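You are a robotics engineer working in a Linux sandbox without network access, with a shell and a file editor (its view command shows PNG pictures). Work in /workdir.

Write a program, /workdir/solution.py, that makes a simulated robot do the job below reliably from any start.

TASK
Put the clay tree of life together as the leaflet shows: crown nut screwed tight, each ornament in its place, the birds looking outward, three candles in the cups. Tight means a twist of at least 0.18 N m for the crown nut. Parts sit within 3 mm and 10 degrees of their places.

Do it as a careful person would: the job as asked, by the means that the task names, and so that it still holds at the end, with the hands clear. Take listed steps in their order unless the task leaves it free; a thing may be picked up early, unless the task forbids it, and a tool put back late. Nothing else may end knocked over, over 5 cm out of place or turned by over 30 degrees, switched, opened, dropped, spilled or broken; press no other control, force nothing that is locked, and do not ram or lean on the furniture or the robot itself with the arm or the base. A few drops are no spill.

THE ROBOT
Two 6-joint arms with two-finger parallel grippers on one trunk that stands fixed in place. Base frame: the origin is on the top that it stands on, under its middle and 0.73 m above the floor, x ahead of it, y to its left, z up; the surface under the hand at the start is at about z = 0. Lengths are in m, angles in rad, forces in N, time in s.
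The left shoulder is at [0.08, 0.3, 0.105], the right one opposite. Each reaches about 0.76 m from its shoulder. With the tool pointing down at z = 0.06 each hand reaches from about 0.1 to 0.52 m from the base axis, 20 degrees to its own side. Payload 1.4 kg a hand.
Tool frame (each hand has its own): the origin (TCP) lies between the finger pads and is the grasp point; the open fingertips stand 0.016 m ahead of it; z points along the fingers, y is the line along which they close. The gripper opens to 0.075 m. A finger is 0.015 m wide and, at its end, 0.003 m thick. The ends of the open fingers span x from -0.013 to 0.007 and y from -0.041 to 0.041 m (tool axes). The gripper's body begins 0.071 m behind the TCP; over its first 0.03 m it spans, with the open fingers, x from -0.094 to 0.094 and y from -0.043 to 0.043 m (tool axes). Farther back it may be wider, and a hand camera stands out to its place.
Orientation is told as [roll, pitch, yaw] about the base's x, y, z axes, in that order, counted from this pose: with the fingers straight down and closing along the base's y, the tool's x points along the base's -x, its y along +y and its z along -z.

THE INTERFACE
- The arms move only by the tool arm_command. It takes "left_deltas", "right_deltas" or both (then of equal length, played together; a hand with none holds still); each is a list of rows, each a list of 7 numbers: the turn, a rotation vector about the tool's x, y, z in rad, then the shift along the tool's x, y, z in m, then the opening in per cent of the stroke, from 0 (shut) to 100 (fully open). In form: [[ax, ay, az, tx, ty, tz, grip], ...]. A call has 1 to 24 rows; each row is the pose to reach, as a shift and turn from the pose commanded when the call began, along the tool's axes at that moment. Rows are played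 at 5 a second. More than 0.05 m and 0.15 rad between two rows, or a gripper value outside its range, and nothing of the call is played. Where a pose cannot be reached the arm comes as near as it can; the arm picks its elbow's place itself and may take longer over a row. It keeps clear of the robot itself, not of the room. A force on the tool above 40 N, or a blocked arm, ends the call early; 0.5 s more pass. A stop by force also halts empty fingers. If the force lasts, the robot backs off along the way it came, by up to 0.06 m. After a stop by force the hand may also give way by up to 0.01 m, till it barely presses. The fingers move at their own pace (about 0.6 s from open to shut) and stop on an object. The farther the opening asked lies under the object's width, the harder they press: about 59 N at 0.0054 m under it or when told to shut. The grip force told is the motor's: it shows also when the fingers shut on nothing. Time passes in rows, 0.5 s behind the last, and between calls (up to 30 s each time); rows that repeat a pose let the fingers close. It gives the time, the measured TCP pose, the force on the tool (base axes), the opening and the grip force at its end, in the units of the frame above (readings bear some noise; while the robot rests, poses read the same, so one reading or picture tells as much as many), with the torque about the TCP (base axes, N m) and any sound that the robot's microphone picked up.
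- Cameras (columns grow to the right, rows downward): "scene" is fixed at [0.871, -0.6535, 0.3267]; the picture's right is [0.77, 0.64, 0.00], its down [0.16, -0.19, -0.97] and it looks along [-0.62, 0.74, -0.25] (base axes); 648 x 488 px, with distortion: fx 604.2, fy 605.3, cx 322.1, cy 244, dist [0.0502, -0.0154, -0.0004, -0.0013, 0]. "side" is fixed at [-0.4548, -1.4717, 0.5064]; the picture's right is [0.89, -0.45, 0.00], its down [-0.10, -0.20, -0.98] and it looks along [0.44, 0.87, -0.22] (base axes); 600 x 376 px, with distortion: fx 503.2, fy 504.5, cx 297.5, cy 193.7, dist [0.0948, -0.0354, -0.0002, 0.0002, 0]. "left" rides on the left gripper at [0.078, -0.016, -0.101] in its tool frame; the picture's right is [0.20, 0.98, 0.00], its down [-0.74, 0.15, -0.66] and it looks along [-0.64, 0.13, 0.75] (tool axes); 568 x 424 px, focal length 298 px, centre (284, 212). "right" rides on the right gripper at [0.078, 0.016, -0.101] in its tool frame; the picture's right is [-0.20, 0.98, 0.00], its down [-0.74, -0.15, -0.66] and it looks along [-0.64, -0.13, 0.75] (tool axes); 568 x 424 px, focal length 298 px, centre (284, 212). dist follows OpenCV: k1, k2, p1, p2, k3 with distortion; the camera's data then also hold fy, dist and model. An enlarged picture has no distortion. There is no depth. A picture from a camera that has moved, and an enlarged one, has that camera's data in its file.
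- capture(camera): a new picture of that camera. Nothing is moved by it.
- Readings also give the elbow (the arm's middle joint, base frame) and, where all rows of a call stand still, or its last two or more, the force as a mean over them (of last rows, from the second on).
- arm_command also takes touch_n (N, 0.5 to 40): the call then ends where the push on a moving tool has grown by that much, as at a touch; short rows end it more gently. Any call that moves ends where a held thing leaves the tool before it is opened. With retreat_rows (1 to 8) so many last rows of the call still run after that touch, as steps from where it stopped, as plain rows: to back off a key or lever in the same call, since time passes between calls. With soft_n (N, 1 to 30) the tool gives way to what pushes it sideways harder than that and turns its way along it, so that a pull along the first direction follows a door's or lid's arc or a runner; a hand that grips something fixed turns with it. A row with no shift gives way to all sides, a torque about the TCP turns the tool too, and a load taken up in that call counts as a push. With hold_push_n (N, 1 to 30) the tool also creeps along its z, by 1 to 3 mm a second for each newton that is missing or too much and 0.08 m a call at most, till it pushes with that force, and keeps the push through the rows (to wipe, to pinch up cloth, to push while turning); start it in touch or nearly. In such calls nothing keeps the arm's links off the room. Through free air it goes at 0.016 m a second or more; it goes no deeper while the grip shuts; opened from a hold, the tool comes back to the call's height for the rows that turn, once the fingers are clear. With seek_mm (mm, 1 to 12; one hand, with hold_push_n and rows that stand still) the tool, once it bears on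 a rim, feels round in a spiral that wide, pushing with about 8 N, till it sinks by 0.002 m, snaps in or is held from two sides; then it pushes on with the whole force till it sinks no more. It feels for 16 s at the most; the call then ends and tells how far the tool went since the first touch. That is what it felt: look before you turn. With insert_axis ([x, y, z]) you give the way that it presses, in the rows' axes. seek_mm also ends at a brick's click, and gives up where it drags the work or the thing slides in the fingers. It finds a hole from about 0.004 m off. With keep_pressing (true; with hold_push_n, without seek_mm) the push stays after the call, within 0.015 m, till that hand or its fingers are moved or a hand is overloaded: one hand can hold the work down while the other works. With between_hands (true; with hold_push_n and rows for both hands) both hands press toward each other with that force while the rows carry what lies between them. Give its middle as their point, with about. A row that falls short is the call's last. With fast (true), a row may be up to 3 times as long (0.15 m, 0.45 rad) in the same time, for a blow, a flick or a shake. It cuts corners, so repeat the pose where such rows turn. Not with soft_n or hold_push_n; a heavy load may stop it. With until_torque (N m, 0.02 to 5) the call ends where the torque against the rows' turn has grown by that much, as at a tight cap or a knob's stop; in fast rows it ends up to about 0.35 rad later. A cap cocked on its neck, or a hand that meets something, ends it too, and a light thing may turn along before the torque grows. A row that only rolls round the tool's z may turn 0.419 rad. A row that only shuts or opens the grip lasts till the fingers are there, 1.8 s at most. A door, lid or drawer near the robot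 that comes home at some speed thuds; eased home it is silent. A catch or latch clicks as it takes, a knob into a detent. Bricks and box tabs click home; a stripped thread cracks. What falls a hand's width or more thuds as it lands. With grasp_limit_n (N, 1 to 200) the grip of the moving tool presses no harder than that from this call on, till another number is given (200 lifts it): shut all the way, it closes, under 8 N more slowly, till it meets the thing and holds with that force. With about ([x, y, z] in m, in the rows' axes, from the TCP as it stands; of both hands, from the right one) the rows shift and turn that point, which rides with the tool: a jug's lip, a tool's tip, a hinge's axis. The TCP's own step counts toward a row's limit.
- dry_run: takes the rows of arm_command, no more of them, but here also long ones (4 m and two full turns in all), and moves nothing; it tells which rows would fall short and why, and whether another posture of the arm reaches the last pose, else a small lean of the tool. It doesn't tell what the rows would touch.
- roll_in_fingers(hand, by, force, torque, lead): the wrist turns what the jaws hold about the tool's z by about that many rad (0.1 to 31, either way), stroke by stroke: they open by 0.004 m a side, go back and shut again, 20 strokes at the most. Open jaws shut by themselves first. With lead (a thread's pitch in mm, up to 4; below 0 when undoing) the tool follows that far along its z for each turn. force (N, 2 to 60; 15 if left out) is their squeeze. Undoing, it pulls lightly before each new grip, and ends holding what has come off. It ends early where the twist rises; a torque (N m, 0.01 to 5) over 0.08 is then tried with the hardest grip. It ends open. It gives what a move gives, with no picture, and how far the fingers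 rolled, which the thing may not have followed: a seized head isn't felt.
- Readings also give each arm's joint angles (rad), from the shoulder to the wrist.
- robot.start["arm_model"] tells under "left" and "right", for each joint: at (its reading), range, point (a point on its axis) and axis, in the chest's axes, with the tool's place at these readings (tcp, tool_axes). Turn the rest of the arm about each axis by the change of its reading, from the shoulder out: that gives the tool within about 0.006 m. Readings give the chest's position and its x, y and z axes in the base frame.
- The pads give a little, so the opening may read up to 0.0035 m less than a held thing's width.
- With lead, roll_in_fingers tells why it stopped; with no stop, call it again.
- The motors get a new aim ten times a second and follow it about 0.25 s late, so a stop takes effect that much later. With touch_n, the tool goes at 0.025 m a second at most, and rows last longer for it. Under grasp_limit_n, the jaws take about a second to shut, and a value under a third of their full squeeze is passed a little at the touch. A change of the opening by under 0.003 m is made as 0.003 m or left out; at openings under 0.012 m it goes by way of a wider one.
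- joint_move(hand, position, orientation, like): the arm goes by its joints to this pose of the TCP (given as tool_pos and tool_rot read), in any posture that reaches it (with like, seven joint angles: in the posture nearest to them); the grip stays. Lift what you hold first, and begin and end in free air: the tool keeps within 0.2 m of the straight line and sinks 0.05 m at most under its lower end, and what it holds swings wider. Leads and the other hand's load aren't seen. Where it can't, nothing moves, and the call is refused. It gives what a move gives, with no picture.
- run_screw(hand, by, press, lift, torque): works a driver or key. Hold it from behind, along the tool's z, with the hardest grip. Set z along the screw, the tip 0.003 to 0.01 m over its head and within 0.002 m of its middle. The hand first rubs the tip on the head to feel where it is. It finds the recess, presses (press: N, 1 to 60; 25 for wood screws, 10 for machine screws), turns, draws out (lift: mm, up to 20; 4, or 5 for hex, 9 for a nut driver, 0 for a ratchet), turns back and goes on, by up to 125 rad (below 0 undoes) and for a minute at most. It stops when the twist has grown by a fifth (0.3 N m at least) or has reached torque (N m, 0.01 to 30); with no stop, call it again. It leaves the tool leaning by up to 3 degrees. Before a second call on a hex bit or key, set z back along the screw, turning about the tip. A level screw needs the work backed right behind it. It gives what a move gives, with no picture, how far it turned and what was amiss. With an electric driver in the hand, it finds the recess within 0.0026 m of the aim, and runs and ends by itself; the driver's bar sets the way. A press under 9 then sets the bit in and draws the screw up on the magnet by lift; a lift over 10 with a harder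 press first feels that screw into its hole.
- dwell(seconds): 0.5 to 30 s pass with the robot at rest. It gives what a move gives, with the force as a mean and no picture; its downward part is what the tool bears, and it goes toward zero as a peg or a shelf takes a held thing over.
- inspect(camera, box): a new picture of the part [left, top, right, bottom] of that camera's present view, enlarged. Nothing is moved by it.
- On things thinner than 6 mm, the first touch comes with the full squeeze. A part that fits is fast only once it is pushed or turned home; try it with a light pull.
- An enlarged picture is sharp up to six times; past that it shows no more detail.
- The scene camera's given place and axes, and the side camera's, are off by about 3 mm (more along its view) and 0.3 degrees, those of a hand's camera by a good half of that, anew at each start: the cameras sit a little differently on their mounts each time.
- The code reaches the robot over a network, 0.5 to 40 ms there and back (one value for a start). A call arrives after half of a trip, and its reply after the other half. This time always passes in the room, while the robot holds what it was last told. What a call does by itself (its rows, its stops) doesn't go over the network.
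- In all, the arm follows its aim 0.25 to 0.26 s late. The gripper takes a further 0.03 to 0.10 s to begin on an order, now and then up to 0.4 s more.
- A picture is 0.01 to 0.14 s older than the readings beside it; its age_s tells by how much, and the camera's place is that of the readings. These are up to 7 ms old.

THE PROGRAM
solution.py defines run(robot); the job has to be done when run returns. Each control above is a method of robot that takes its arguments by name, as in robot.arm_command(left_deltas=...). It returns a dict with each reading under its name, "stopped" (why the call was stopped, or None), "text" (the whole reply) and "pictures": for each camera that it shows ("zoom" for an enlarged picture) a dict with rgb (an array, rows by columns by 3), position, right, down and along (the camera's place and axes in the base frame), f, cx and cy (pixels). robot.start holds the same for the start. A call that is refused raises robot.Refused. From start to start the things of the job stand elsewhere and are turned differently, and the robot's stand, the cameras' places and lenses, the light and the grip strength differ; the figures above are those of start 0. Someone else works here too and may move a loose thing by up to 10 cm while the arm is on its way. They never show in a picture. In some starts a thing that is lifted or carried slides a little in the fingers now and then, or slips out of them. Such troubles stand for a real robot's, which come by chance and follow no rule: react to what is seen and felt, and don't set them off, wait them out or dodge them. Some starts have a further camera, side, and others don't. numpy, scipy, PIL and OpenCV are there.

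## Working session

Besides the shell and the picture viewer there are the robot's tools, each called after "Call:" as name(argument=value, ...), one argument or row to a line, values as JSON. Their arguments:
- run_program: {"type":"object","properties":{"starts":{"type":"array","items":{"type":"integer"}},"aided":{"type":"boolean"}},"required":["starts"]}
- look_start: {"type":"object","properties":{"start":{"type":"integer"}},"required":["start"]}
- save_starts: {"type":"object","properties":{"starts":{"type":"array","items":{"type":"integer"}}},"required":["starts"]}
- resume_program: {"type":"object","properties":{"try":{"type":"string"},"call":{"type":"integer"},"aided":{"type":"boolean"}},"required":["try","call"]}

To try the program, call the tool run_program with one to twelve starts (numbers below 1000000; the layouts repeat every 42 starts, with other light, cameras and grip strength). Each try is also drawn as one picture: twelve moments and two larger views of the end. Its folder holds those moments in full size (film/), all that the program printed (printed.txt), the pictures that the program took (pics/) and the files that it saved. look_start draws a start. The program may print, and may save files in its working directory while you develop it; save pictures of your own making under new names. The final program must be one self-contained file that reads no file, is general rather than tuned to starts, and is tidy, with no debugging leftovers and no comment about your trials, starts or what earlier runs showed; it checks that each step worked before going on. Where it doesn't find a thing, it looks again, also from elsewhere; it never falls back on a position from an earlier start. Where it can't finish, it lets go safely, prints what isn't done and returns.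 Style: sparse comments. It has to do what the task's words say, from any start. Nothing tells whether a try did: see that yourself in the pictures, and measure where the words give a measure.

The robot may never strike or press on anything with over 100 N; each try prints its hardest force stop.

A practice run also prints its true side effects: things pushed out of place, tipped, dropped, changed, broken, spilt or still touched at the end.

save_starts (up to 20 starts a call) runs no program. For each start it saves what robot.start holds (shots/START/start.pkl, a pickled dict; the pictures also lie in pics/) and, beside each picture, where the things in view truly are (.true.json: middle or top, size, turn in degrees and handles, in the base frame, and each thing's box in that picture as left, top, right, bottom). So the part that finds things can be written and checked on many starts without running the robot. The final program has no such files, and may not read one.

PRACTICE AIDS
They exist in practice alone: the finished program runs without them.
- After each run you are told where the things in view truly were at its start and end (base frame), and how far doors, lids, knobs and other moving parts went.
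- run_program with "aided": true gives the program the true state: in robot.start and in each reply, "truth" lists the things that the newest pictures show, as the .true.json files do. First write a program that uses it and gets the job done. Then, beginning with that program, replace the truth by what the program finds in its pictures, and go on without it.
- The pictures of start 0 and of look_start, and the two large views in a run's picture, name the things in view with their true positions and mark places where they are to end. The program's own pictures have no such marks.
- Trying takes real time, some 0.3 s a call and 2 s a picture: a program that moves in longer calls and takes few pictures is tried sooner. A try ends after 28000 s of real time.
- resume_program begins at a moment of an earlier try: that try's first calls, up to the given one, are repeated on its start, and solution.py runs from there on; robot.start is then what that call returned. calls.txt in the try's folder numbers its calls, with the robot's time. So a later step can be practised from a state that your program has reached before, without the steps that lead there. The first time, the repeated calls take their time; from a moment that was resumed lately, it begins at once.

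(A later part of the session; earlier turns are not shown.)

View /workdir/runs/029_start55/film.png

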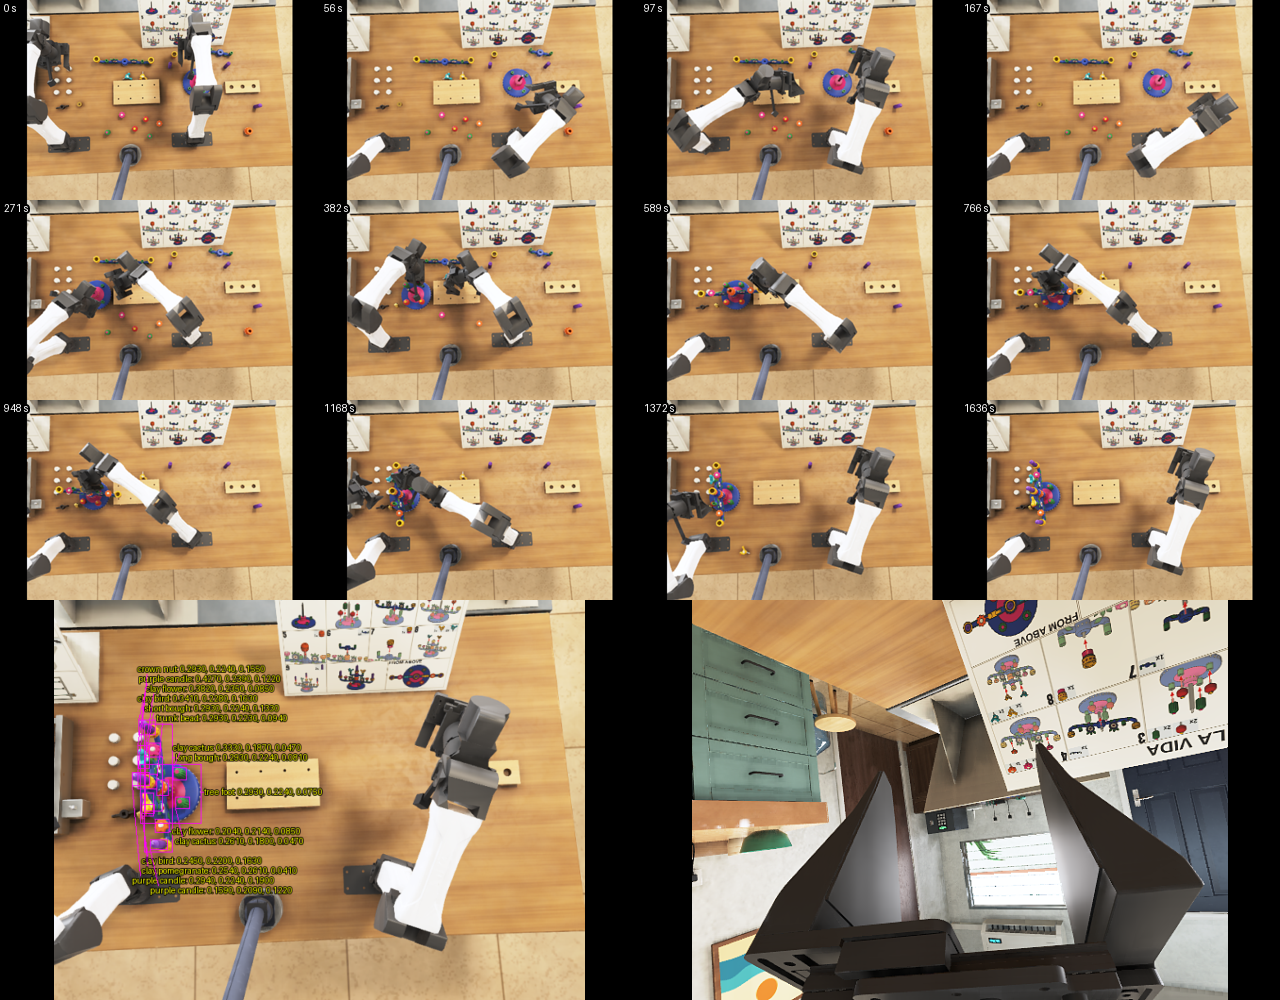

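```bash
cd /workdir; sed -n 446,866p runs/029_start55/log.txt | grep -v "anchored\|pinch" | cut -c1-170 | awk 'NR<40 || NR%1==0' | head -330
```

```text
SCREW crown nut [call 483 t 665 real 812]
    stroke right w 30.0 tilt 60 by -115
       locate crown nut 1 0.76 deg [0.7 0.3 0. ] mm [ 2.2 -2.1  1.5] d202 c486
       locate crown nut 2 0.64 deg [ 0.5 -0.1 -0. ] mm [-1.1 -0.9  0.7] d203 c489
       locate crown nut 2 0.49 deg [-0.9 -0.5 -0. ] mm [-1.8  2.8 -0.7] d204 c492
    post 1 [  51.3 -118.3    4.7] own [  51.3 -118.3    4.7] [call 494 t 680 real 826]
       follow_crown short bough 1 0.75 deg [-0.   0.2  0.7] mm [-0.7 -0.3  0.8] d205 c495
       thread_left crown nut 1 0.72 deg [0.4 0.2 0. ] mm [ 0.6  0.5 -1.5] d206 c495
    thread left 5.71 [call 495 t 680 real 827]
    swivel -115 off [-0.6  2.2 -0. ] F [1.0, -0.9, 0.2] T [-0.18, -0.01, 0.05] z 165.4
       follow_crown short bough 1 0.72 deg [ 0.1  0.1 -3.2] mm [0.9 1.4 0.7] d207 c501
       thread_left crown nut 1 0.61 deg [0.5 0.4 0. ] mm [ 0.7  0.3 -0.3] d208 c501
    thread left 5.4 [call 501 t 694 real 856]
    swivel -115 off [2.7 1.7 2.3] F [1.6, -2.0, 0.8] T [-0.05, 0.01, 0.03] z 167.4
       follow_crown short bough 1 0.73 deg [ 0.1  0.2 -0. ] mm [-0.   0.4  0.7] d209 c507
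       thread_left crown nut 1 0.68 deg [0.5 0.2 0. ] mm [ 0.7  0.2 -0.2] d210 c507
    thread left 5.22 [call 507 t 709 real 891]
    swivel -115 off [0.5 0.1 0.7] F [0.7, -1.9, -0.1] T [-0.08, 0.06, 0.02] z 165.7
       follow_crown short bough 1 0.73 deg [ 0.1  0.2 -0.1] mm [0.3 0.3 0.6] d211 c513
       thread_left crown nut 1 0.66 deg [0.6 0.2 0. ] mm [ 0.7  0.2 -0.3] d212 c513
    thread left 4.91 [call 513 t 723 real 922]
    swivel -115 off [2.8 1.3 1.6] F [3.2, -1.2, 0.2] T [0.01, 0.02, 0.06] z 166.2
       follow_crown short bough 1 0.75 deg [0.1 0.2 0. ] mm [ 0.2 -0.1  0.9] d213 c519
       thread_left crown nut 1 0.68 deg [0.5 0.3 0. ] mm [ 0.7  0.3 -0.3] d214 c519
    thread left 4.62 [call 519 t 737 real 954]
    swivel -115 off [0.  0.7 2. ] F [-0.1, -1.5, -0.6] T [-0.05, 0.05, 0.07] z 166.4
       follow_crown short bough 1 0.76 deg [0.1 0.2 0. ] mm [-0.  -0.2  0.8] d215 c525
       thread_left crown nut 1 0.7 deg [0.5 0.3 0. ] mm [ 0.7  0.3 -0.3] d216 c525
    thread left 4.31 [call 525 t 751 real 991]
    swivel -115 off [-0.6  0.8  0.4] F [0.6, -3.8, -0.5] T [-0.08, 0.01, 0.07] z 164.5
       follow_crown short bough 1 0.77 deg [ 0.1  0.3 -0. ] mm [0.3 0.3 1.3] d217 c531
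       thread_left crown nut 1 0.7 deg [0.3 0.1 0. ] mm [ 0.7  0.4 -0.3] d218 c531
    thread left 3.98 [call 531 t 764 real 1023]
    swivel -115 off [2.3 1.3 0.3] F [1.8, -2.0, -1.1] T [-0.06, 0.01, 0.05] z 164.0
       follow_crown short bough 1 0.76 deg [ 0.1  0.3 -0.1] mm [-0.4 -0.3  0.8] d219 c537
       thread_left crown nut 1 0.61 deg [ 0.2 -0.   0. ] mm [ 0.9  0.2 -0.3] d220 c537
    thread left 3.73 [call 537 t 779 real 1056]
    swivel -115 off [-0.8 -1.3 -1.7] F [-0.5, -3.1, -0.8] T [-0.11, -0.03, 0.05] z 161.8
       follow_crown short bough 1 0.76 deg [ 0.1  0.4 -0.9] mm [ 0.5 -0.9  0.6] d221 c543
       thread_left crown nut 1 0.65 deg [0.4 0.2 0. ] mm [ 0.8  0.3 -0.3] d222 c543
    thread left 3.44 [call 543 t 793 real 1087]
    swivel -115 off [3.3 1.2 2. ] F [3.4, -1.8, 1.0] T [-0.03, 0.0, 0.06] z 165.1
       follow_crown short bough 1 0.74 deg [0.1 0.3 0. ] mm [-0.3  0.1  0.8] d223 c549
       thread_left crown nut 1 0.65 deg [0.5 0.2 0. ] mm [ 1.1  0.1 -0.2] d224 c549
    thread left 3.23 [call 549 t 807 real 1119]
    swivel -115 off [2.2 1.9 1.6] F [2.1, -0.6, 0.6] T [-0.19, 0.08, 0.09] z 164.6
       follow_crown short bough 1 0.69 deg [0.1 0.2 2.2] mm [3.7 1.3 0.6] d225 c555
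       thread_left crown nut 1 0.63 deg [0.5 0.2 0. ] mm [ 0.7  0.6 -0.3] d226 c555
    thread left 2.88 [call 555 t 821 real 1148]
    swivel -115 off [1.2 0.9 1.6] F [0.3, -2.8, 1.0] T [-0.02, -0.02, 0.02] z 164.3
       follow_crown short bough 1 0.76 deg [0.1 0.3 0. ] mm [ 0.3 -0.4  0.7] d227 c561
       thread_left crown nut 1 0.62 deg [0.6 0.2 0. ] mm [ 0.9  0.3 -0.3] d228 c561
    thread left 2.57 [call 561 t 835 real 1180]
    swivel -115 off [-0.4  0.3 -1.1] F [1.2, -3.4, 0.7] T [-0.04, 0.02, 0.07] z 161.2
       follow_crown short bough 1 0.74 deg [ 0.1  0.3 -0.7] mm [ 0.2 -0.5  0.7] d229 c567
       thread_left crown nut 1 0.66 deg [0.4 0.1 0. ] mm [ 0.8  0.4 -0.3] d230 c567
    thread left 2.31 [call 567 t 849 real 1212]
    swivel -115 off [2.3 1.1 1.7] F [-0.4, -2.7, 0.3] T [-0.02, 0.02, 0.06] z 163.8
       follow_crown short bough 1 0.73 deg [ 0.1  0.3 -0.1] mm [-0.   0.4  0.5] d231 c573
       thread_left crown nut 1 0.63 deg [0.1 0.1 0. ] mm [ 1.   0.2 -0.3] d232 c573
    thread left 1.97 [call 573 t 863 real 1243]
    swivel -115 off [-0.4  0.6  1.4] F [-0.1, -3.2, -0.3] T [-0.06, 0.03, 0.07] z 163.1
       follow_crown short bough 1 0.8 deg [0.1 0.3 0.1] mm [ 0.1 -0.3  0.7] d233 c579
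       thread_left crown nut 1 0.62 deg [0.5 0.1 0. ] mm [ 0.9  0.4 -0.2] d234 c579
    thread left 1.74 [call 579 t 877 real 1275]
    swivel -115 off [-0.6  0.4  0.7] F [1.0, 0.8, 0.1] T [-0.09, 0.02, 0.05] z 162.2
       follow_crown short bough 1 0.77 deg [ 0.1  0.3 -0.1] mm [ 0.2 -0.   0.9] d235 c585
       thread_left crown nut 1 0.68 deg [0.2 0.2 0. ] mm [ 0.9  0.3 -0.4] d236 c585
    thread left 1.38 [call 585 t 891 real 1303]
    swivel -115 off [ 1.8  0.8 -0.1] F [1.1, -3.3, 0.6] T [-0.06, 0.01, 0.09] z 161.0
       follow_crown short bough 1 0.76 deg [ 0.2  0.3 -0. ] mm [-0.   0.   0.6] d237 c591
       thread_left crown nut 1 0.62 deg [0.7 0.1 0. ] mm [ 0.8  0.3 -0.2] d238 c591
    thread left 1.2 [call 591 t 905 real 1334]
    swivel -115 off [-0.6  0.1  1.8] F [0.6, -2.9, 0.2] T [-0.08, 0.04, 0.05] z 162.7
       follow_crown short bough 1 0.78 deg [ 0.1  0.3 -0.1] mm [ 0.2 -0.4  1. ] d239 c597
       thread_left crown nut 1 0.61 deg [0.4 0.1 0. ] mm [ 0.9  0.2 -0.4] d240 c597
    thread left 0.84 [call 597 t 919 real 1363]
       follow_crown short bough 1 0.76 deg [0.1 0.3 0. ] mm [-0.3  0.3  0.8] d241 c600
    dots 0.133 -5.1 tree -92.4 [292.3 171. ]
    swivel -12 off [-2.   1.   5.6] F [2.1, -2.6, 4.7] T [0.2, -0.08, 0.06] z 163.2
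       follow_crown short bough 1 0.79 deg [0.  0.2 0.3] mm [-2.4 -0.1  0.2] d242 c602
    dots 0.132 -14.9 tree -92.1 [289.7 171. ]
    swivel -23 off [-2.2  0.9  5.2] F [0.0, -4.4, 5.1] T [0.17, -0.02, 0.03] z 162.8
       follow_crown short bough 1 0.68 deg [-0.   0.2 -0.2] mm [-0.3 -0.  -0.1] d243 c604
    dots 0.118 10.6 tree -92.3 [289.4 170.9]
    swivel -34 off [-1.8  0.7  5. ] F [-0.2, -3.9, 6.4] T [0.05, -0.23, 0.06] z 162.6
       follow_crown short bough 1 0.67 deg [-0.1 -0.3 -0.8] mm [-0.2 -1.  -0.2] d244 c606
    dots 0.116 -0.4 tree -93.1 [289.2 170. ]
    swivel -46 off [-2.6  2.7  5. ] F [-1.4, -3.0, 5.9] T [-0.08, -0.18, 0.07] z 162.6
       follow_crown short bough 1 0.66 deg [-0.1 -0.3 -3.1] mm [-1.2  2.5 -0.2] d245 c608
    dots 0.099 -7.6 tree -96.2 [288.2 172.4]
    swivel -58 off [-1.8  2.7  5. ] F [-3.0, -3.7, 3.4] T [0.0, -0.14, 0.08] z 162.6
       follow_crown short bough 1 0.66 deg [-0.3 -0.2 -0.6] mm [ 0.9  0.9 -0.5] d246 c610
    dots 0.104 17.6 tree -96.8 [289.1 173.1]
    swivel -69 off [-2.4  4.4  4.4] F [-4.5, -4.5, 4.1] T [-0.23, -0.07, 0.08] z 162.0
       follow_crown short bough 1 0.62 deg [-0.4 -0.2 -1.6] mm [-0.6  2.  -0.9] d247 c612
    dots 0.108 8.0 tree -98.4 [288.5 175. ]
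    swivel -80 off [-2.4  4.5  4.4] F [-4.2, -3.4, 3.7] T [-0.29, -0.11, 0.06] z 162.0
       follow_crown short bough 1 0.7 deg [-0.4  0.  -0.3] mm [ 0.2  0.3 -0.9] d248 c614
    dots 0.1 -3.6 tree -98.7 [288.7 175.1]
    swivel -92 off [-2.5  5.1  4.7] F [-3.4, -1.2, 3.6] T [-0.36, -0.16, 0.04] z 162.3
       follow_crown short bough 1 0.68 deg [-0.3  0.4 -0.3] mm [-0.1  1.2 -0.8] d249 c616
    dots 0.086 -15.6 tree -99.0 [288.5 176.3]
    swivel -104 off [-2.   5.3  4.8] F [-4.5, -1.5, 3.3] T [-0.32, -0.21, 0.07] z 162.4
       follow_crown short bough 1 0.64 deg [-0.3  0.5 -0.6] mm [ 0.5  0.3 -0.7] d250 c618
    dots 0.103 9.0 tree -99.6 [288.8 176.5]
    swivel -115 off [-2.1  5.7  4.8] F [-3.1, 0.9, 4.8] T [-0.51, 0.0, 0.06] z 162.4
       follow_crown short bough 1 0.64 deg [-0.2  0.1  1.3] mm [ 0.5  0.6 -0.8] d251 c620
    dots 0.11 -4.3 tree -98.3 [289.3 177.1]
       follow_crown short bough 1 0.76 deg [ 0.1  0.2 -0.2] mm [-0.4  1.   0.9] d252 c624
       thread_left crown nut 1 0.54 deg [0.5 0.3 0. ] mm [ 0.9 -0.  -0.1] d253 c624
    thread left 0.75 [call 624 t 948 real 1465]
       follow_crown short bough 1 0.77 deg [0.1 0.2 0.4] mm [-2.2  1.2  0.9] d254 c627
    dots 0.12 -16.7 tree -98.2 [286.6 179.4]
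    swivel -12 off [-1.5 -0.1  6.2] F [2.4, -3.9, 4.3] T [0.08, 0.08, -0.01] z 163.7
       follow_crown short bough 1 0.76 deg [-0.   0.2 -0.1] mm [-0.3 -0.9 -0.1] d255 c629
    dots 0.113 8.9 tree -98.2 [286.2 178.4]
    swivel -23 off [-1.6  0.1  6. ] F [-0.2, -5.3, 5.5] T [0.06, -0.05, 0.02] z 163.5
       follow_crown short bough 1 0.66 deg [-0.   0.2 -0.1] mm [-0.2 -0.6 -0.2] d256 c631
    dots 0.099 -1.2 tree -98.3 [285.9 177.8]
    swivel -34 off [-2.1  0.8  5.7] F [-0.7, -6.3, 7.4] T [-0.01, -0.13, 0.02] z 163.2
       follow_crown short bough 1 0.71 deg [-0.3  0.  -1.4] mm [-0.7  0.7 -0.3] d257 c633
    dots 0.098 -10.9 tree -99.7 [285.2 178.4]
    swivel -46 off [-3.4  2.8  5.9] F [-2.5, -4.8, 5.6] T [0.02, -0.1, 0.06] z 163.4
       follow_crown short bough 1 0.73 deg [-0.1 -0.2 -4. ] mm [-1.2  1.9 -0.3] d258 c635
    dots 0.099 -17.3 tree -103.7 [284.  180.3]
    swivel -58 off [-2.7  2.6  5.9] F [-3.5, -2.7, 2.9] T [0.1, -0.16, 0.05] z 163.4
       follow_crown short bough 1 0.69 deg [-0.4 -0.4 -0.3] mm [ 0.7  0.9 -0.6] d259 c637
    dots 0.1 8.0 tree -104.0 [284.8 180.9]
    swivel -69 off [-3.7  4.4  5.5] F [-4.7, -4.2, 3.4] T [-0.15, -0.11, 0.09] z 163.0
       follow_crown short bough 1 0.65 deg [-0.4 -0.2 -1.7] mm [-0.9  2.7 -1.1] d260 c639
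    dots 0.102 -1.5 tree -105.7 [284.  183.5]
    swivel -80 off [-3.9  6.   5.6] F [-3.5, -1.4, 2.1] T [-0.25, -0.16, 0.06] z 163.1
       follow_crown short bough 1 0.68 deg [-0.4 -0.2 -1.3] mm [-0.1  1.8 -0.8] d261 c641
    dots 0.099 -11.0 tree -107.0 [283.9 185.1]
    swivel -92 off [-3.7  6.5  5.7] F [-3.2, -1.0, 2.1] T [-0.25, -0.27, 0.05] z 163.2
       follow_crown short bough 1 0.7 deg [-0.2  0.3 -0.5] mm [ 0.2  0.5 -0.5] d262 c643
    dots 0.09 13.4 tree -107.5 [284.  185.5]
    swivel -104 off [-3.2  7.9  6.3] F [-2.9, 0.2, 2.5] T [-0.32, -0.26, 0.08] z 163.8
       follow_crown short bough 1 0.66 deg [-0.2  0.4 -1.3] mm [ 0.8  1.6 -0.2] d263 c645
    dots 0.101 3.5 tree -108.8 [284.6 187. ]
    swivel -115 off [-0.3  8.4  6.8] F [-1.0, 1.6, 3.0] T [-0.44, 0.02, 0.06] z 164.3
       follow_crown short bough 1 0.6 deg [ 0.4  0.2 -2.6] mm [3.6 0.9 0.2] d264 c647
    dots 0.101 -5.4 tree -111.4 [288.2 188.1]
       follow_crown short bough 1 0.76 deg [-0.  -0.   3.1] mm [-3.4  0.8  0.6] d265 c651
       thread_left crown nut 1 0.5 deg [0.9 0.4 0. ] mm [ 1.2 -0.5  0. ] d266 c651
    thread left 0.79 [call 651 t 976 real 1567]
       follow_crown short bough 1 0.77 deg [0.  0.  0.2] mm [-2.3  1.3  0.7] d267 c654
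    dots 0.132 6.2 tree -108.0 [282.5 190.3]
    swivel -12 off [-1.8 -0.7  4.6] F [1.4, -4.2, 5.0] T [0.13, 0.08, 0.05] z 162.1
       follow_crown short bough 1 0.74 deg [-0.1  0.1  0.1] mm [-0.9 -0.3 -0.1] d268 c656
    dots 0.124 -4.8 tree -107.9 [281.6 189.9]
    swivel -23 off [-1.6 -0.8  4.6] F [0.7, -5.8, 5.6] T [0.18, 0.0, 0.03] z 162.2
       follow_crown short bough 1 0.76 deg [-0.1  0.1  0.2] mm [ 0.1 -1.  -0.1] d269 c658
    dots 0.124 -14.1 tree -107.7 [281.7 188.8]
    swivel -34 off [-2.  -0.5  4.4] F [-1.0, -6.0, 5.4] T [0.08, -0.05, 0.05] z 161.9
       follow_crown short bough 1 0.6 deg [-0.1  0.3 -0.8] mm [-0.1 -0.2  0.1] d270 c660
    dots 0.101 10.4 tree -108.5 [281.5 188.5]
    swivel -46 off [-2.2  0.9  4.4] F [-1.3, -4.3, 4.8] T [0.12, -0.09, 0.03] z 162.0
       follow_crown short bough 1 0.76 deg [-0.2 -0.  -0.9] mm [-0.3  2.  -0.3] d271 c662
    dots 0.105 0.7 tree -109.4 [281.3 190.5]
    swivel -58 off [-1.7  0.4  4.1] F [-1.3, -2.4, 5.5] T [-0.09, -0.05, 0.04] z 161.6
       follow_crown short bough 1 0.71 deg [-0.2 -0.4 -0.3] mm [ 0.1 -0.5 -0.5] d272 c664
    dots 0.089 -9.6 tree -109.7 [281.6 190. ]
    swivel -69 off [-1.2  1.   3.9] F [-3.8, -5.6, 2.4] T [0.14, -0.21, 0.08] z 161.4
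       follow_crown short bough 1 0.64 deg [-0.5 -0.1 -1.3] mm [ 1.   1.5 -0.9] d273 c666
    dots 0.1 15.5 tree -111.0 [282.6 191.3]
    swivel -80 off [-1.2  1.1  4.1] F [-3.0, -4.4, 3.2] T [-0.18, -0.05, 0.05] z 161.6
       follow_crown short bough 1 0.66 deg [-0.4 -0.1 -0.2] mm [ 0.7  0.6 -1. ] d274 c668
    dots 0.093 3.9 tree -111.2 [283.4 191.8]
    swivel -92 off [-1.7  2.   4.4] F [-3.0, -2.2, 3.4] T [-0.27, 0.01, 0.07] z 161.9
       follow_crown short bough 1 0.7 deg [-0.2  0.3 -0.8] mm [-0.6  0.7 -0.9] d275 c670
    dots 0.084 -7.3 tree -112.0 [282.7 192.4]
    swivel -104 off [-1.6  2.7  4.4] F [-3.6, -2.7, 1.8] T [-0.1, -0.36, 0.06] z 161.9
       follow_crown short bough 1 0.67 deg [-0.1  0.5 -0.3] mm [ 0.3  0.4 -0.4] d276 c672
    dots 0.102 17.5 tree -112.3 [282.8 192.7]
    swivel -115 off [-1.3  3.4  4.5] F [-2.9, -1.3, 2.7] T [-0.39, -0.04, 0.06] z 162.1
       follow_crown short bough 1 0.62 deg [-0.1  0.3  0.2] mm [ 1.   0.9 -0.5] d277 c674
    dots 0.113 6.7 tree -112.1 [283.8 193.6]
       follow_crown short bough 1 0.74 deg [0.  0.  0.4] mm [-0.2  0.9  0.5] d278 c678
       thread_left crown nut 1 0.52 deg [0.2 0.8 0. ] mm [ 1.4 -0.8 -0.6] d279 c678
    thread left 0.19 [call 678 t 1006 real 1666]
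       follow_crown short bough 1 0.77 deg [-0.   0.   0.3] mm [-2.8  1.5  0.3] d280 c681
    dots 0.124 -9.4 tree -111.4 [280.7 196. ]
    swivel -12 off [-2.  -0.3  5.3] F [0.9, -5.5, 6.7] T [0.15, -0.18, -0.02] z 162.2
       follow_crown short bough 1 0.71 deg [-0.2  0.2 -0. ] mm [-0.4 -0.4 -0.2] d281 c683
    dots 0.119 16.1 tree -111.5 [280.3 195.6]
    swivel -23 off [-2.3 -0.2  5.1] F [-1.2, -6.0, 6.1] T [0.06, -0.19, -0.01] z 162.0
       follow_crown short bough 1 0.75 deg [-0.2  0.1 -0.1] mm [-0.4 -0.5 -0.2] d282 c685
    dots 0.106 5.8 tree -111.6 [279.9 195. ]
    swivel -34 off [-4.4  1.4  4.9] F [-1.8, -3.9, 5.3] T [0.02, -0.28, 0.02] z 161.8
       follow_crown short bough 1 0.7 deg [-0.1  0.2 -3.5] mm [-2.1  1.5 -0.3] d283 c687
    dots 0.107 -0.9 tree -115.1 [277.7 196.5]
    swivel -46 off [-3.7  1.9  4.9] F [-2.9, -5.8, 3.8] T [0.08, -0.17, 0.06] z 161.8
       follow_crown short bough 1 0.67 deg [-0.1 -0.1 -1.5] mm [ 0.  -0.5 -0.3] d284 c689
    dots 0.097 -12.0 tree -116.5 [277.8 195.9]
    swivel -58 off [-4.   3.5  5.1] F [-2.4, -2.6, 0.8] T [0.06, -0.28, 0.09] z 162.0
       follow_crown short bough 1 0.8 deg [-0.1 -0.1 -2.1] mm [ 0.4  2.9 -0.2] d285 c691
    dots 0.103 16.2 tree -118.6 [278.3 198.8]
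    swivel -69 off [-4.3  4.5  4.4] F [-2.8, -3.7, 4.1] T [-0.16, -0.21, 0.07] z 161.4
       follow_crown short bough 1 0.76 deg [-0.3 -0.3 -1. ] mm [-1.   0.6 -0.8] d286 c693
    dots 0.1 6.8 tree -119.6 [277.4 199.3]
    swivel -80 off [-4.3  5.7  4.7] F [-5.7, -3.3, 2.3] T [-0.09, -0.27, 0.05] z 161.7
       follow_crown short bough 1 0.61 deg [-0.5 -0.1 -0.9] mm [ 0.6  2.2 -1.1] d287 c695
    dots 0.098 -4.2 tree -120.5 [278.1 201.3]
    swivel -92 off [-4.3  6.4  4.8] F [-3.6, -1.6, 3.2] T [-0.37, -0.28, 0.04] z 161.7
       follow_crown short bough 1 0.69 deg [-0.4 -0.1 -0.7] mm [ 0.9  1.3 -0.9] d288 c697
    dots 0.091 -14.0 tree -121.2 [279.  202.4]
    swivel -104 off [-3.5  8.6  5. ] F [-2.7, 1.8, 3.5] T [-0.49, -0.16, 0.04] z 161.9
       follow_crown short bough 1 0.67 deg [-0.1  0.3 -1.7] mm [ 1.4  2.1 -0.7] d289 c699
    dots 0.104 11.2 tree -122.9 [280.3 204.5]
    swivel -115 off [-0.1  8.3  6.1] F [-0.9, 1.2, 3.5] T [-0.45, -0.09, 0.07] z 163.1
       follow_crown short bough 1 0.62 deg [ 0.5  0.  -2.6] mm [2.8 0.3 0.4] d290 c701
    dots 0.1 2.8 tree -125.5 [283.1 204.9]
       follow_crown short bough 1 0.76 deg [-0.2 -0.2  3. ] mm [-3.1 -1.8  0.3] d291 c705
       thread_left crown nut 1 0.47 deg [0.7 0.4 0. ] mm [ 1.1 -1.1  0. ] d292 c705
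    thread left 0.2 [call 705 t 1035 real 1773]
       follow_crown short bough 1 0.75 deg [-0.2 -0.2  0.2] mm [-2.8  1.5  0.5] d293 c708
    dots 0.119 2.8 tree -122.3 [277.3 204.5]
    swivel -12 off [-1.9 -1.   5.2] F [1.0, -3.3, 5.3] T [-0.09, -0.08, 0.06] z 162.1
       follow_crown short bough 1 0.68 deg [-0.2 -0.   0.4] mm [-0.4 -0.7 -0.3] d294 c710
    dots 0.121 -9.5 tree -121.9 [277.  203.7]
    swivel -23 off [-2.4 -0.7  4.8] F [0.4, -5.5, 7.0] T [0.09, -0.05, 0.04] z 161.8
       follow_crown short bough 1 0.69 deg [-0.2  0.2 -0.2] mm [-0.1 -0.1 -0.3] d295 c712
    dots 0.105 15.2 tree -122.1 [276.9 203.6]
    swivel -34 off [-3.4  1.2  4.5] F [-1.2, -5.8, 5.9] T [-0.15, -0.08, 0.07] z 161.4
       follow_crown short bough 1 0.67 deg [-0.3  0.  -2.3] mm [-1.5  1.5 -0.7] d296 c714
    dots 0.109 7.2 tree -124.4 [275.4 205. ]
    swivel -46 off [-3.8  2.1  4.9] F [-2.9, -5.3, 4.5] T [0.09, -0.1, 0.05] z 161.8
       follow_crown short bough 1 0.67 deg [-0.1 -0.  -1.8] mm [-0.5  0.3 -0.2] d297 c716
    dots 0.101 -2.9 tree -126.2 [274.9 205.2]
    swivel -58 off [-3.3  2.4  5.1] F [-3.4, -3.2, 2.4] T [0.14, -0.24, 0.05] z 162.0
       follow_crown short bough 1 0.7 deg [-0.1  0.1 -1.5] mm [ 0.3  0.8 -0.2] d298 c718
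    dots 0.099 -12.3 tree -127.6 [275.2 206. ]
    swivel -69 off [-3.3  3.2  3.9] F [-2.2, -3.5, 4.8] T [-0.33, 0.06, 0.05] z 160.8
       follow_crown short bough 1 0.77 deg [-0.4 -0.  -0.9] mm [ 0.1  0.4 -1.1] d299 c720
    dots 0.102 13.0 tree -128.6 [275.3 206.3]
    swivel -80 off [-3.5  4.4  4.5] F [-3.9, -2.7, 2.8] T [-0.41, -0.14, 0.04] z 161.5
       follow_crown short bough 1 0.7 deg [-0.2 -0.1 -1.4] mm [-0.6  2.2 -0.6] d300 c722
    dots 0.087 4.0 tree -129.9 [274.7 208.4]
    swivel -92 off [-3.2  5.4  4.8] F [-4.5, -1.4, 1.7] T [-0.3, -0.32, 0.08] z 161.8
       follow_crown short bough 1 0.64 deg [-0.2  0.1 -0.5] mm [ 1.6  1.6 -0.6] d301 c724
    dots 0.091 -7.9 tree -130.4 [276.3 209.9]
    swivel -104 off [-3.4  5.8  4.9] F [-3.8, 0.1, 4.0] T [-0.37, -0.15, 0.06] z 161.9
       follow_crown short bough 1 0.69 deg [-0.1  0.2 -0.2] mm [ 0.3  0.5 -0.6] d302 c726
    dots 0.112 16.4 tree -130.6 [276.5 210.4]
    swivel -115 off [-1.3  6.1  5.8] F [-0.9, -0.3, 2.8] T [-0.56, 0.07, 0.07] z 162.7
       follow_crown short bough 1 0.67 deg [ 0.2 -0.1 -2. ] mm [1.9 0.4 0.1] d303 c728
    dots 0.107 6.6 tree -132.6 [278.5 210.9]
       follow_crown short bough 1 0.73 deg [-0.3 -0.2  0.5] mm [-0.2  1.8  0.4] d304 c732
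       thread_left crown nut 1 0.58 deg [1.1 0.8 0. ] mm [ 1.  -0.6  0.1] d305 c732
    thread left 0.3 [call 732 t 1064 real 1872]
       follow_crown short bough 1 0.76 deg [-0.3 -0.2 -0. ] mm [-2.6  1.4  0.1] d306 c735
    dots 0.135 -3.7 tree -132.1 [275.8 213.9]
    swivel -12 off [-1.9 -0.1  5.8] F [1.2, -4.8, 7.4] T [0.05, -0.23, -0.03] z 162.9
       follow_crown short bough 1 0.75 deg [-0.5 -0.  -0. ] mm [-0.4  0.1 -0.7] d307 c737
    dots 0.132 -14.5 tree -132.1 [275.4 213.8]
    swivel -23 off [-3.2  1.1  5.5] F [0.0, -6.0, 6.6] T [0.04, -0.22, 0.02] z 162.5
       follow_crown short bough 1 0.63 deg [-0.3  0.2 -1.7] mm [-1.2  1.1 -1. ] d308 c739
    dots 0.121 11.4 tree -133.8 [274.2 214.8]
    swivel -34 off [-3.5  1.6  5.3] F [-2.5, -4.8, 6.0] T [-0.18, -0.26, 0.04] z 162.3
       follow_crown short bough 1 0.75 deg [-0.2  0.1 -0.7] mm [-0.1  0.4 -0.8] d309 c741
    dots 0.119 1.4 tree -134.5 [274.  215.1]
    swivel -46 off [-3.1  3.2  5.6] F [-3.4, -3.2, 5.1] T [0.1, -0.19, 0.04] z 162.6
       follow_crown short bough 1 0.67 deg [-0.2  0.3 -2.8] mm [ 0.3  1.2 -0.8] d310 c743
    dots 0.11 -7.6 tree -137.3 [274.2 216.3]
    swivel -58 off [-3.6  4.   5.2] F [-4.0, -3.6, 5.3] T [0.05, -0.22, 0.06] z 162.2
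       follow_crown short bough 1 0.77 deg [-0.   0.1 -0.9] mm [-0.9 -0.  -0.9] d311 c745
    dots 0.085 17.6 tree -138.2 [273.3 216.2]
    swivel -69 off [-4.3  5.8  5.4] F [-4.8, -5.1, 2.4] T [-0.04, -0.27, 0.05] z 162.4
       follow_crown short bough 1 0.75 deg [-0.4  0.1 -1.5] mm [-1.   1.7 -1.1] d312 c747
    dots 0.075 8.4 tree -139.8 [272.3 217.8]
    swivel -80 off [-4.1  7.5  5.2] F [-3.5, -0.1, 1.7] T [-0.42, -0.27, 0.1] z 162.3
       follow_crown short bough 1 0.84 deg [ 0.1  0.3 -2.1] mm [-0.1  2.3 -0.9] d313 c749
    dots 0.082 -2.5 tree -141.9 [272.  220.1]
    swivel -92 off [-3.8  7.8  5.7] F [-4.1, 0.1, 3.2] T [-0.38, -0.3, 0.11] z 162.7
       follow_crown short bough 1 0.58 deg [-0.1  0.  -0.5] mm [ 0.4  0.7 -0.7] d314 c751
    dots 0.068 -12.5 tree -142.4 [272.5 220.8]
    swivel -104 off [0.2 7.6 6.6] F [0.8, 1.3, 1.6] T [-0.49, -0.11, 0.12] z 163.6
       follow_crown short bough 1 0.6 deg [ 0.2 -0.3 -4.2] mm [4.7 0.4 0.3] d315 c753
    dots 0.097 16.5 tree -146.6 [277.3 221.3]
    swivel -115 off [5.2 3.8 6.8] F [3.5, 5.1, 5.9] T [-0.48, 0.1, 0.09] z 163.8
       follow_crown short bough 1 0.67 deg [ 0.1 -0.3 -8.2] mm [ 5.7 -3.1  0.5] d316 c755
    dots 0.113 13.0 tree -154.8 [283.2 218.2]
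       follow_crown short bough 1 0.77 deg [-0.5 -0.1  0.2] mm [ 3.7 -0.1  0.4] d317 c759
       thread_left crown nut 1 0.6 deg [1.  0.5 0. ] mm [ 0.8 -0.9 -0.3] d318 c759
    thread left 0.04 [call 759 t 1095 real 1980]
       follow_crown short bough 1 0.77 deg [-0.5 -0.2 -0.2] mm [-0.8  0.6  0.7] d319 c762
    dots 0.129 12.5 tree -154.8 [286.1 218.4]
    swivel -12 off [-2.2 -0.2  5.7] F [2.8, -2.5, 5.2] T [0.02, 0.08, 0.21] z 162.5
       follow_crown short bough 1 0.72 deg [-0.7 -0.2 -0.9] mm [-1.9 -0.3 -0.5] d320 c764
    dots 0.121 4.4 tree -155.8 [284.3 217.9]
    swivel -23 off [-4.7  1.9  5.3] F [-1.2, -2.9, 4.6] T [0.17, -0.18, 0.05] z 162.0
       follow_crown short bough 1 0.69 deg [-0.7 -0.1 -3.8] mm [-2.6  2.7 -0.8] d321 c766
    dots 0.116 -1.9 tree -159.6 [281.7 220.3]
    swivel -34 off [-5.8  4.4  5.4] F [-1.2, -2.1, 4.5] T [0.15, 0.08, 0.32] z 162.2
       follow_crown short bough 1 0.67 deg [-0.6 -0.2 -7.2] mm [-1.6  2.7 -0.7] d322 c768
    dots 0.11 -5.8 tree -166.8 [280.2 222.8]
    swivel -46 off [-4.8  6.2  5.6] F [0.0, -2.2, 0.9] T [0.22, -0.02, 0.34] z 162.4
       follow_crown short bough 1 0.67 deg [ -0.4   0.  -10.1] mm [ 1.2  1.3 -0.4] d323 c770
    dots 0.113 -7.6 tree -176.9 [281.3 224. ]
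FILL teal bird [call 773 t 1109 real 2033]
```

```bash
cd /workdir; sed -n 321,340p runs/029_start55/log.txt | cut -c1-200; grep -n "^35[0-9]\b\|^ *35[0-9][ :]" runs/029_start55/calls.txt | cut -c1-420; sed -n 100,184p src/a_geom.py
```

```text
FILL bead [call 350 t 497 real 580]
  carry bead [  78.4 -570.2   18. ] tilt 0 right cost 1.74 w 34.0 in part 40 on table 40 -> bead [289.  169.4  76.3] [call 350 t 497 real 580]
       locate bead 1 0.84 deg [-0.5  0.  -0. ] mm [ 0.8 -0.6  0. ] d150 c353
       locate bead 2 0.82 deg [ 0.1 -0.1  0. ] mm [0.6 0.4 0. ] d151 c355
   !! STOP 358 stopped in row 2 (right hand): the force on the tool passed its limit at 53 N (the readings are from after the stop) (hand on the robot's body); the commanded pose is now the measured o
  !! TROUBLE Trouble the arm was stopped ['carry', 'take', '__enter__', 'hand_at', 'follow_up'] [call 358 t 512 real 591]
RECOVER bead [call 360 t 515 real 592]
    find_foot [call 364 t 521 real 596]
      disc 0.78 [296. 168.   0.]
      disc 0.77 [280. 168.   0.]
       spot_foot foot 1 0.67 deg [ 0.1 -0.  -0.1] mm [ 0.2 -0.2 -0.2] d152 c369
FILL bead [call 369 t 529 real 608]
  carry bead [  79.9 -570.4   18. ] tilt 0 right cost 1.92 w 34.0 in part 40 on table 40 -> bead [289.  169.4  76.3] [call 369 t 529 real 608]
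       locate bead 1 0.82 deg [-0.5 -0.  -0. ] mm [-2.1 -0.3  0.2] d153 c372
       locate bead 2 0.81 deg [0.2 0.  0. ] mm [ 1.5  0.3 -0.2] d154 c374
       locate bead 2 0.74 deg [-0.2  0.1 -0. ] mm [-1.  -0.4  0.6] d155 c377
    pinch 34.0 -> 33.7 20.6
    bear 25.0 off [ 0.8 -0.7  0.6] tilt 0.4 F [0.1, -0.6, -1.3] w 33.7
       fit_load bead 1 0.59 deg [ 7.9  0.1 -0. ] mm [-0.1 -3.6 -3.1] d156 c382
    insert [call 382 t 548 real 625]
350:350 496.9 s inspect
351:351 501.7 s arm_command
352:352 507.2 s arm_command
353:353 507.2 s inspect
354:354 508.8 s arm_command
355:355 508.8 s inspect
356:356 510.0 s arm_command
357:357 511.2 s arm_command
358:358 512.3 s arm_command
359:359 513.0 s arm_command
def angle(a, b):
    return float(np.arccos(np.clip(unit(a) @ unit(b), -1, 1)))


def heading(T):
    return np.arctan2(T[..., 1, 0], T[..., 0, 0])


def swivelled(T, a, about=None):
    """T turned about an upright axis."""
    return nudged(T, np.r_[0, 0, a, 0, 0, 0], about)


def levelled(T, middle):
    """The upright pose on the table that has T's heading and its middle over the same spot."""
    return pose(spin(2, heading(T)), apply(T, middle) * [1, 1, 0])


# ---------------------------------------------------------------- arm kinematics
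# Joints are counted alike for both arms: yaw, shoulder, elbow, wrist pitch, wrist side tilt, roll.

SIDE = {"left": 1.0, "right": -1.0}
BASE = {"left": np.array([0.06, 0.3, 0.0]), "right": np.array([0.06, -0.3, 0.0])}
SHOULDER = np.array([0.02, 0.0, 0.105])
UPPER_ARM, FOREARM, WRIST_DROP = 0.264, np.array([0.245, 0.0, 0.06]), 0.074
WRIST_TO_TCP = np.array([0.044, 0.0, 0.1663])
JOINT_LOW = np.array([-2.58, -1.536, 0.035, -1.536, -1.536, -2.059])
JOINT_HIGH = np.array([2.58, 2.059, 3.054, 1.536, 1.536, 2.059])


def joints_from_reading(hand, read):
    s = SIDE[hand]
    return np.array([-s * read[0], read[1], read[3], read[4], s * (read[5] - np.pi / 2), s * read[6]])


def joints_to_reading(hand, q):
    s = SIDE[hand]
    return [float(v) for v in (-s * q[0], q[1], 0.0, q[2], q[3], s * q[4] + np.pi / 2, s * q[5])]


def chain(hand, q):
    """Tool pose, a point on each joint's axis, and the axes; q may hold many postures."""
    q = np.asarray(q, float)
    yaw = spin(2, q[..., 0])
    shoulder = BASE[hand] + yaw @ SHOULDER
    elbow = shoulder + yaw @ spin(1, q[..., 1]) @ (UPPER_ARM * EZ)
    knuckle = elbow + yaw @ spin(1, q[..., 1] + q[..., 2] - np.pi / 2) @ FOREARM
    pitch = yaw @ spin(1, q[..., 1] + q[..., 2] + q[..., 3] - np.pi)
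    wrist = knuckle - WRIST_DROP * pitch[..., 2]
    side = pitch @ spin(0, q[..., 4])
    R = side @ spin(2, q[..., 5]) @ DOWN
    points = np.stack([BASE[hand] + 0 * wrist, shoulder, elbow, knuckle, wrist, wrist], -2)
    axes = np.stack([yaw[..., 2], yaw[..., 1], yaw[..., 1], yaw[..., 1], pitch[..., 0], side[..., 2]], -2)
    return pose(R, wrist + R @ WRIST_TO_TCP), points, axes


def forward(hand, q):
    return chain(hand, q)[0]


def jacobian(hand, q):
    T, points, axes = chain(hand, q)
    return np.vstack([axes.T, np.cross(axes, T[:3, 3] - points).T])


def inverse(hand, T):
    """Joints for tool poses, and how far (rad) they stay inside the joints' ranges; below 0 is out of reach."""
    R = T[..., :3, :3]
    w = T[..., :3, 3] - R @ WRIST_TO_TCP - BASE[hand]
    yaw = np.arctan2(w[..., 1], w[..., 0])
    M = spin(2, -yaw) @ R @ DOWN
    side = np.arcsin(np.clip(-M[..., 1, 2], -1, 1))
    pitch = np.arctan2(M[..., 0, 2], M[..., 2, 2])
    roll = np.arctan2(M[..., 1, 0], M[..., 1, 1])
    r = np.hypot(w[..., 0], w[..., 1]) + WRIST_DROP * np.sin(pitch) - SHOULDER[0]
    z = w[..., 2] + WRIST_DROP * np.cos(pitch) - SHOULDER[2]
    fore = norm(FOREARM)
    c = (r * r + z * z - UPPER_ARM ** 2 - fore ** 2) / (2 * UPPER_ARM * fore)
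    bend = np.arccos(np.clip(c, -1, 1))
    shoulder = np.arctan2(r, z) - np.arctan2(fore * np.sin(bend), UPPER_ARM + fore * np.cos(bend))
    elbow = bend + np.arctan2(FOREARM[2], FOREARM[0])
    q = np.stack([yaw, shoulder, elbow, wrap(pitch + np.pi - shoulder - elbow), side, roll], -1)
    room = np.minimum(q - JOINT_LOW, JOINT_HIGH - q).min(-1)
    room = np.minimum(room, np.where(c < 1, bend - 0.35, -c))
    return q, np.minimum(room, 5 * (np.hypot(w[..., 0], w[..., 1]) - 0.07))
```

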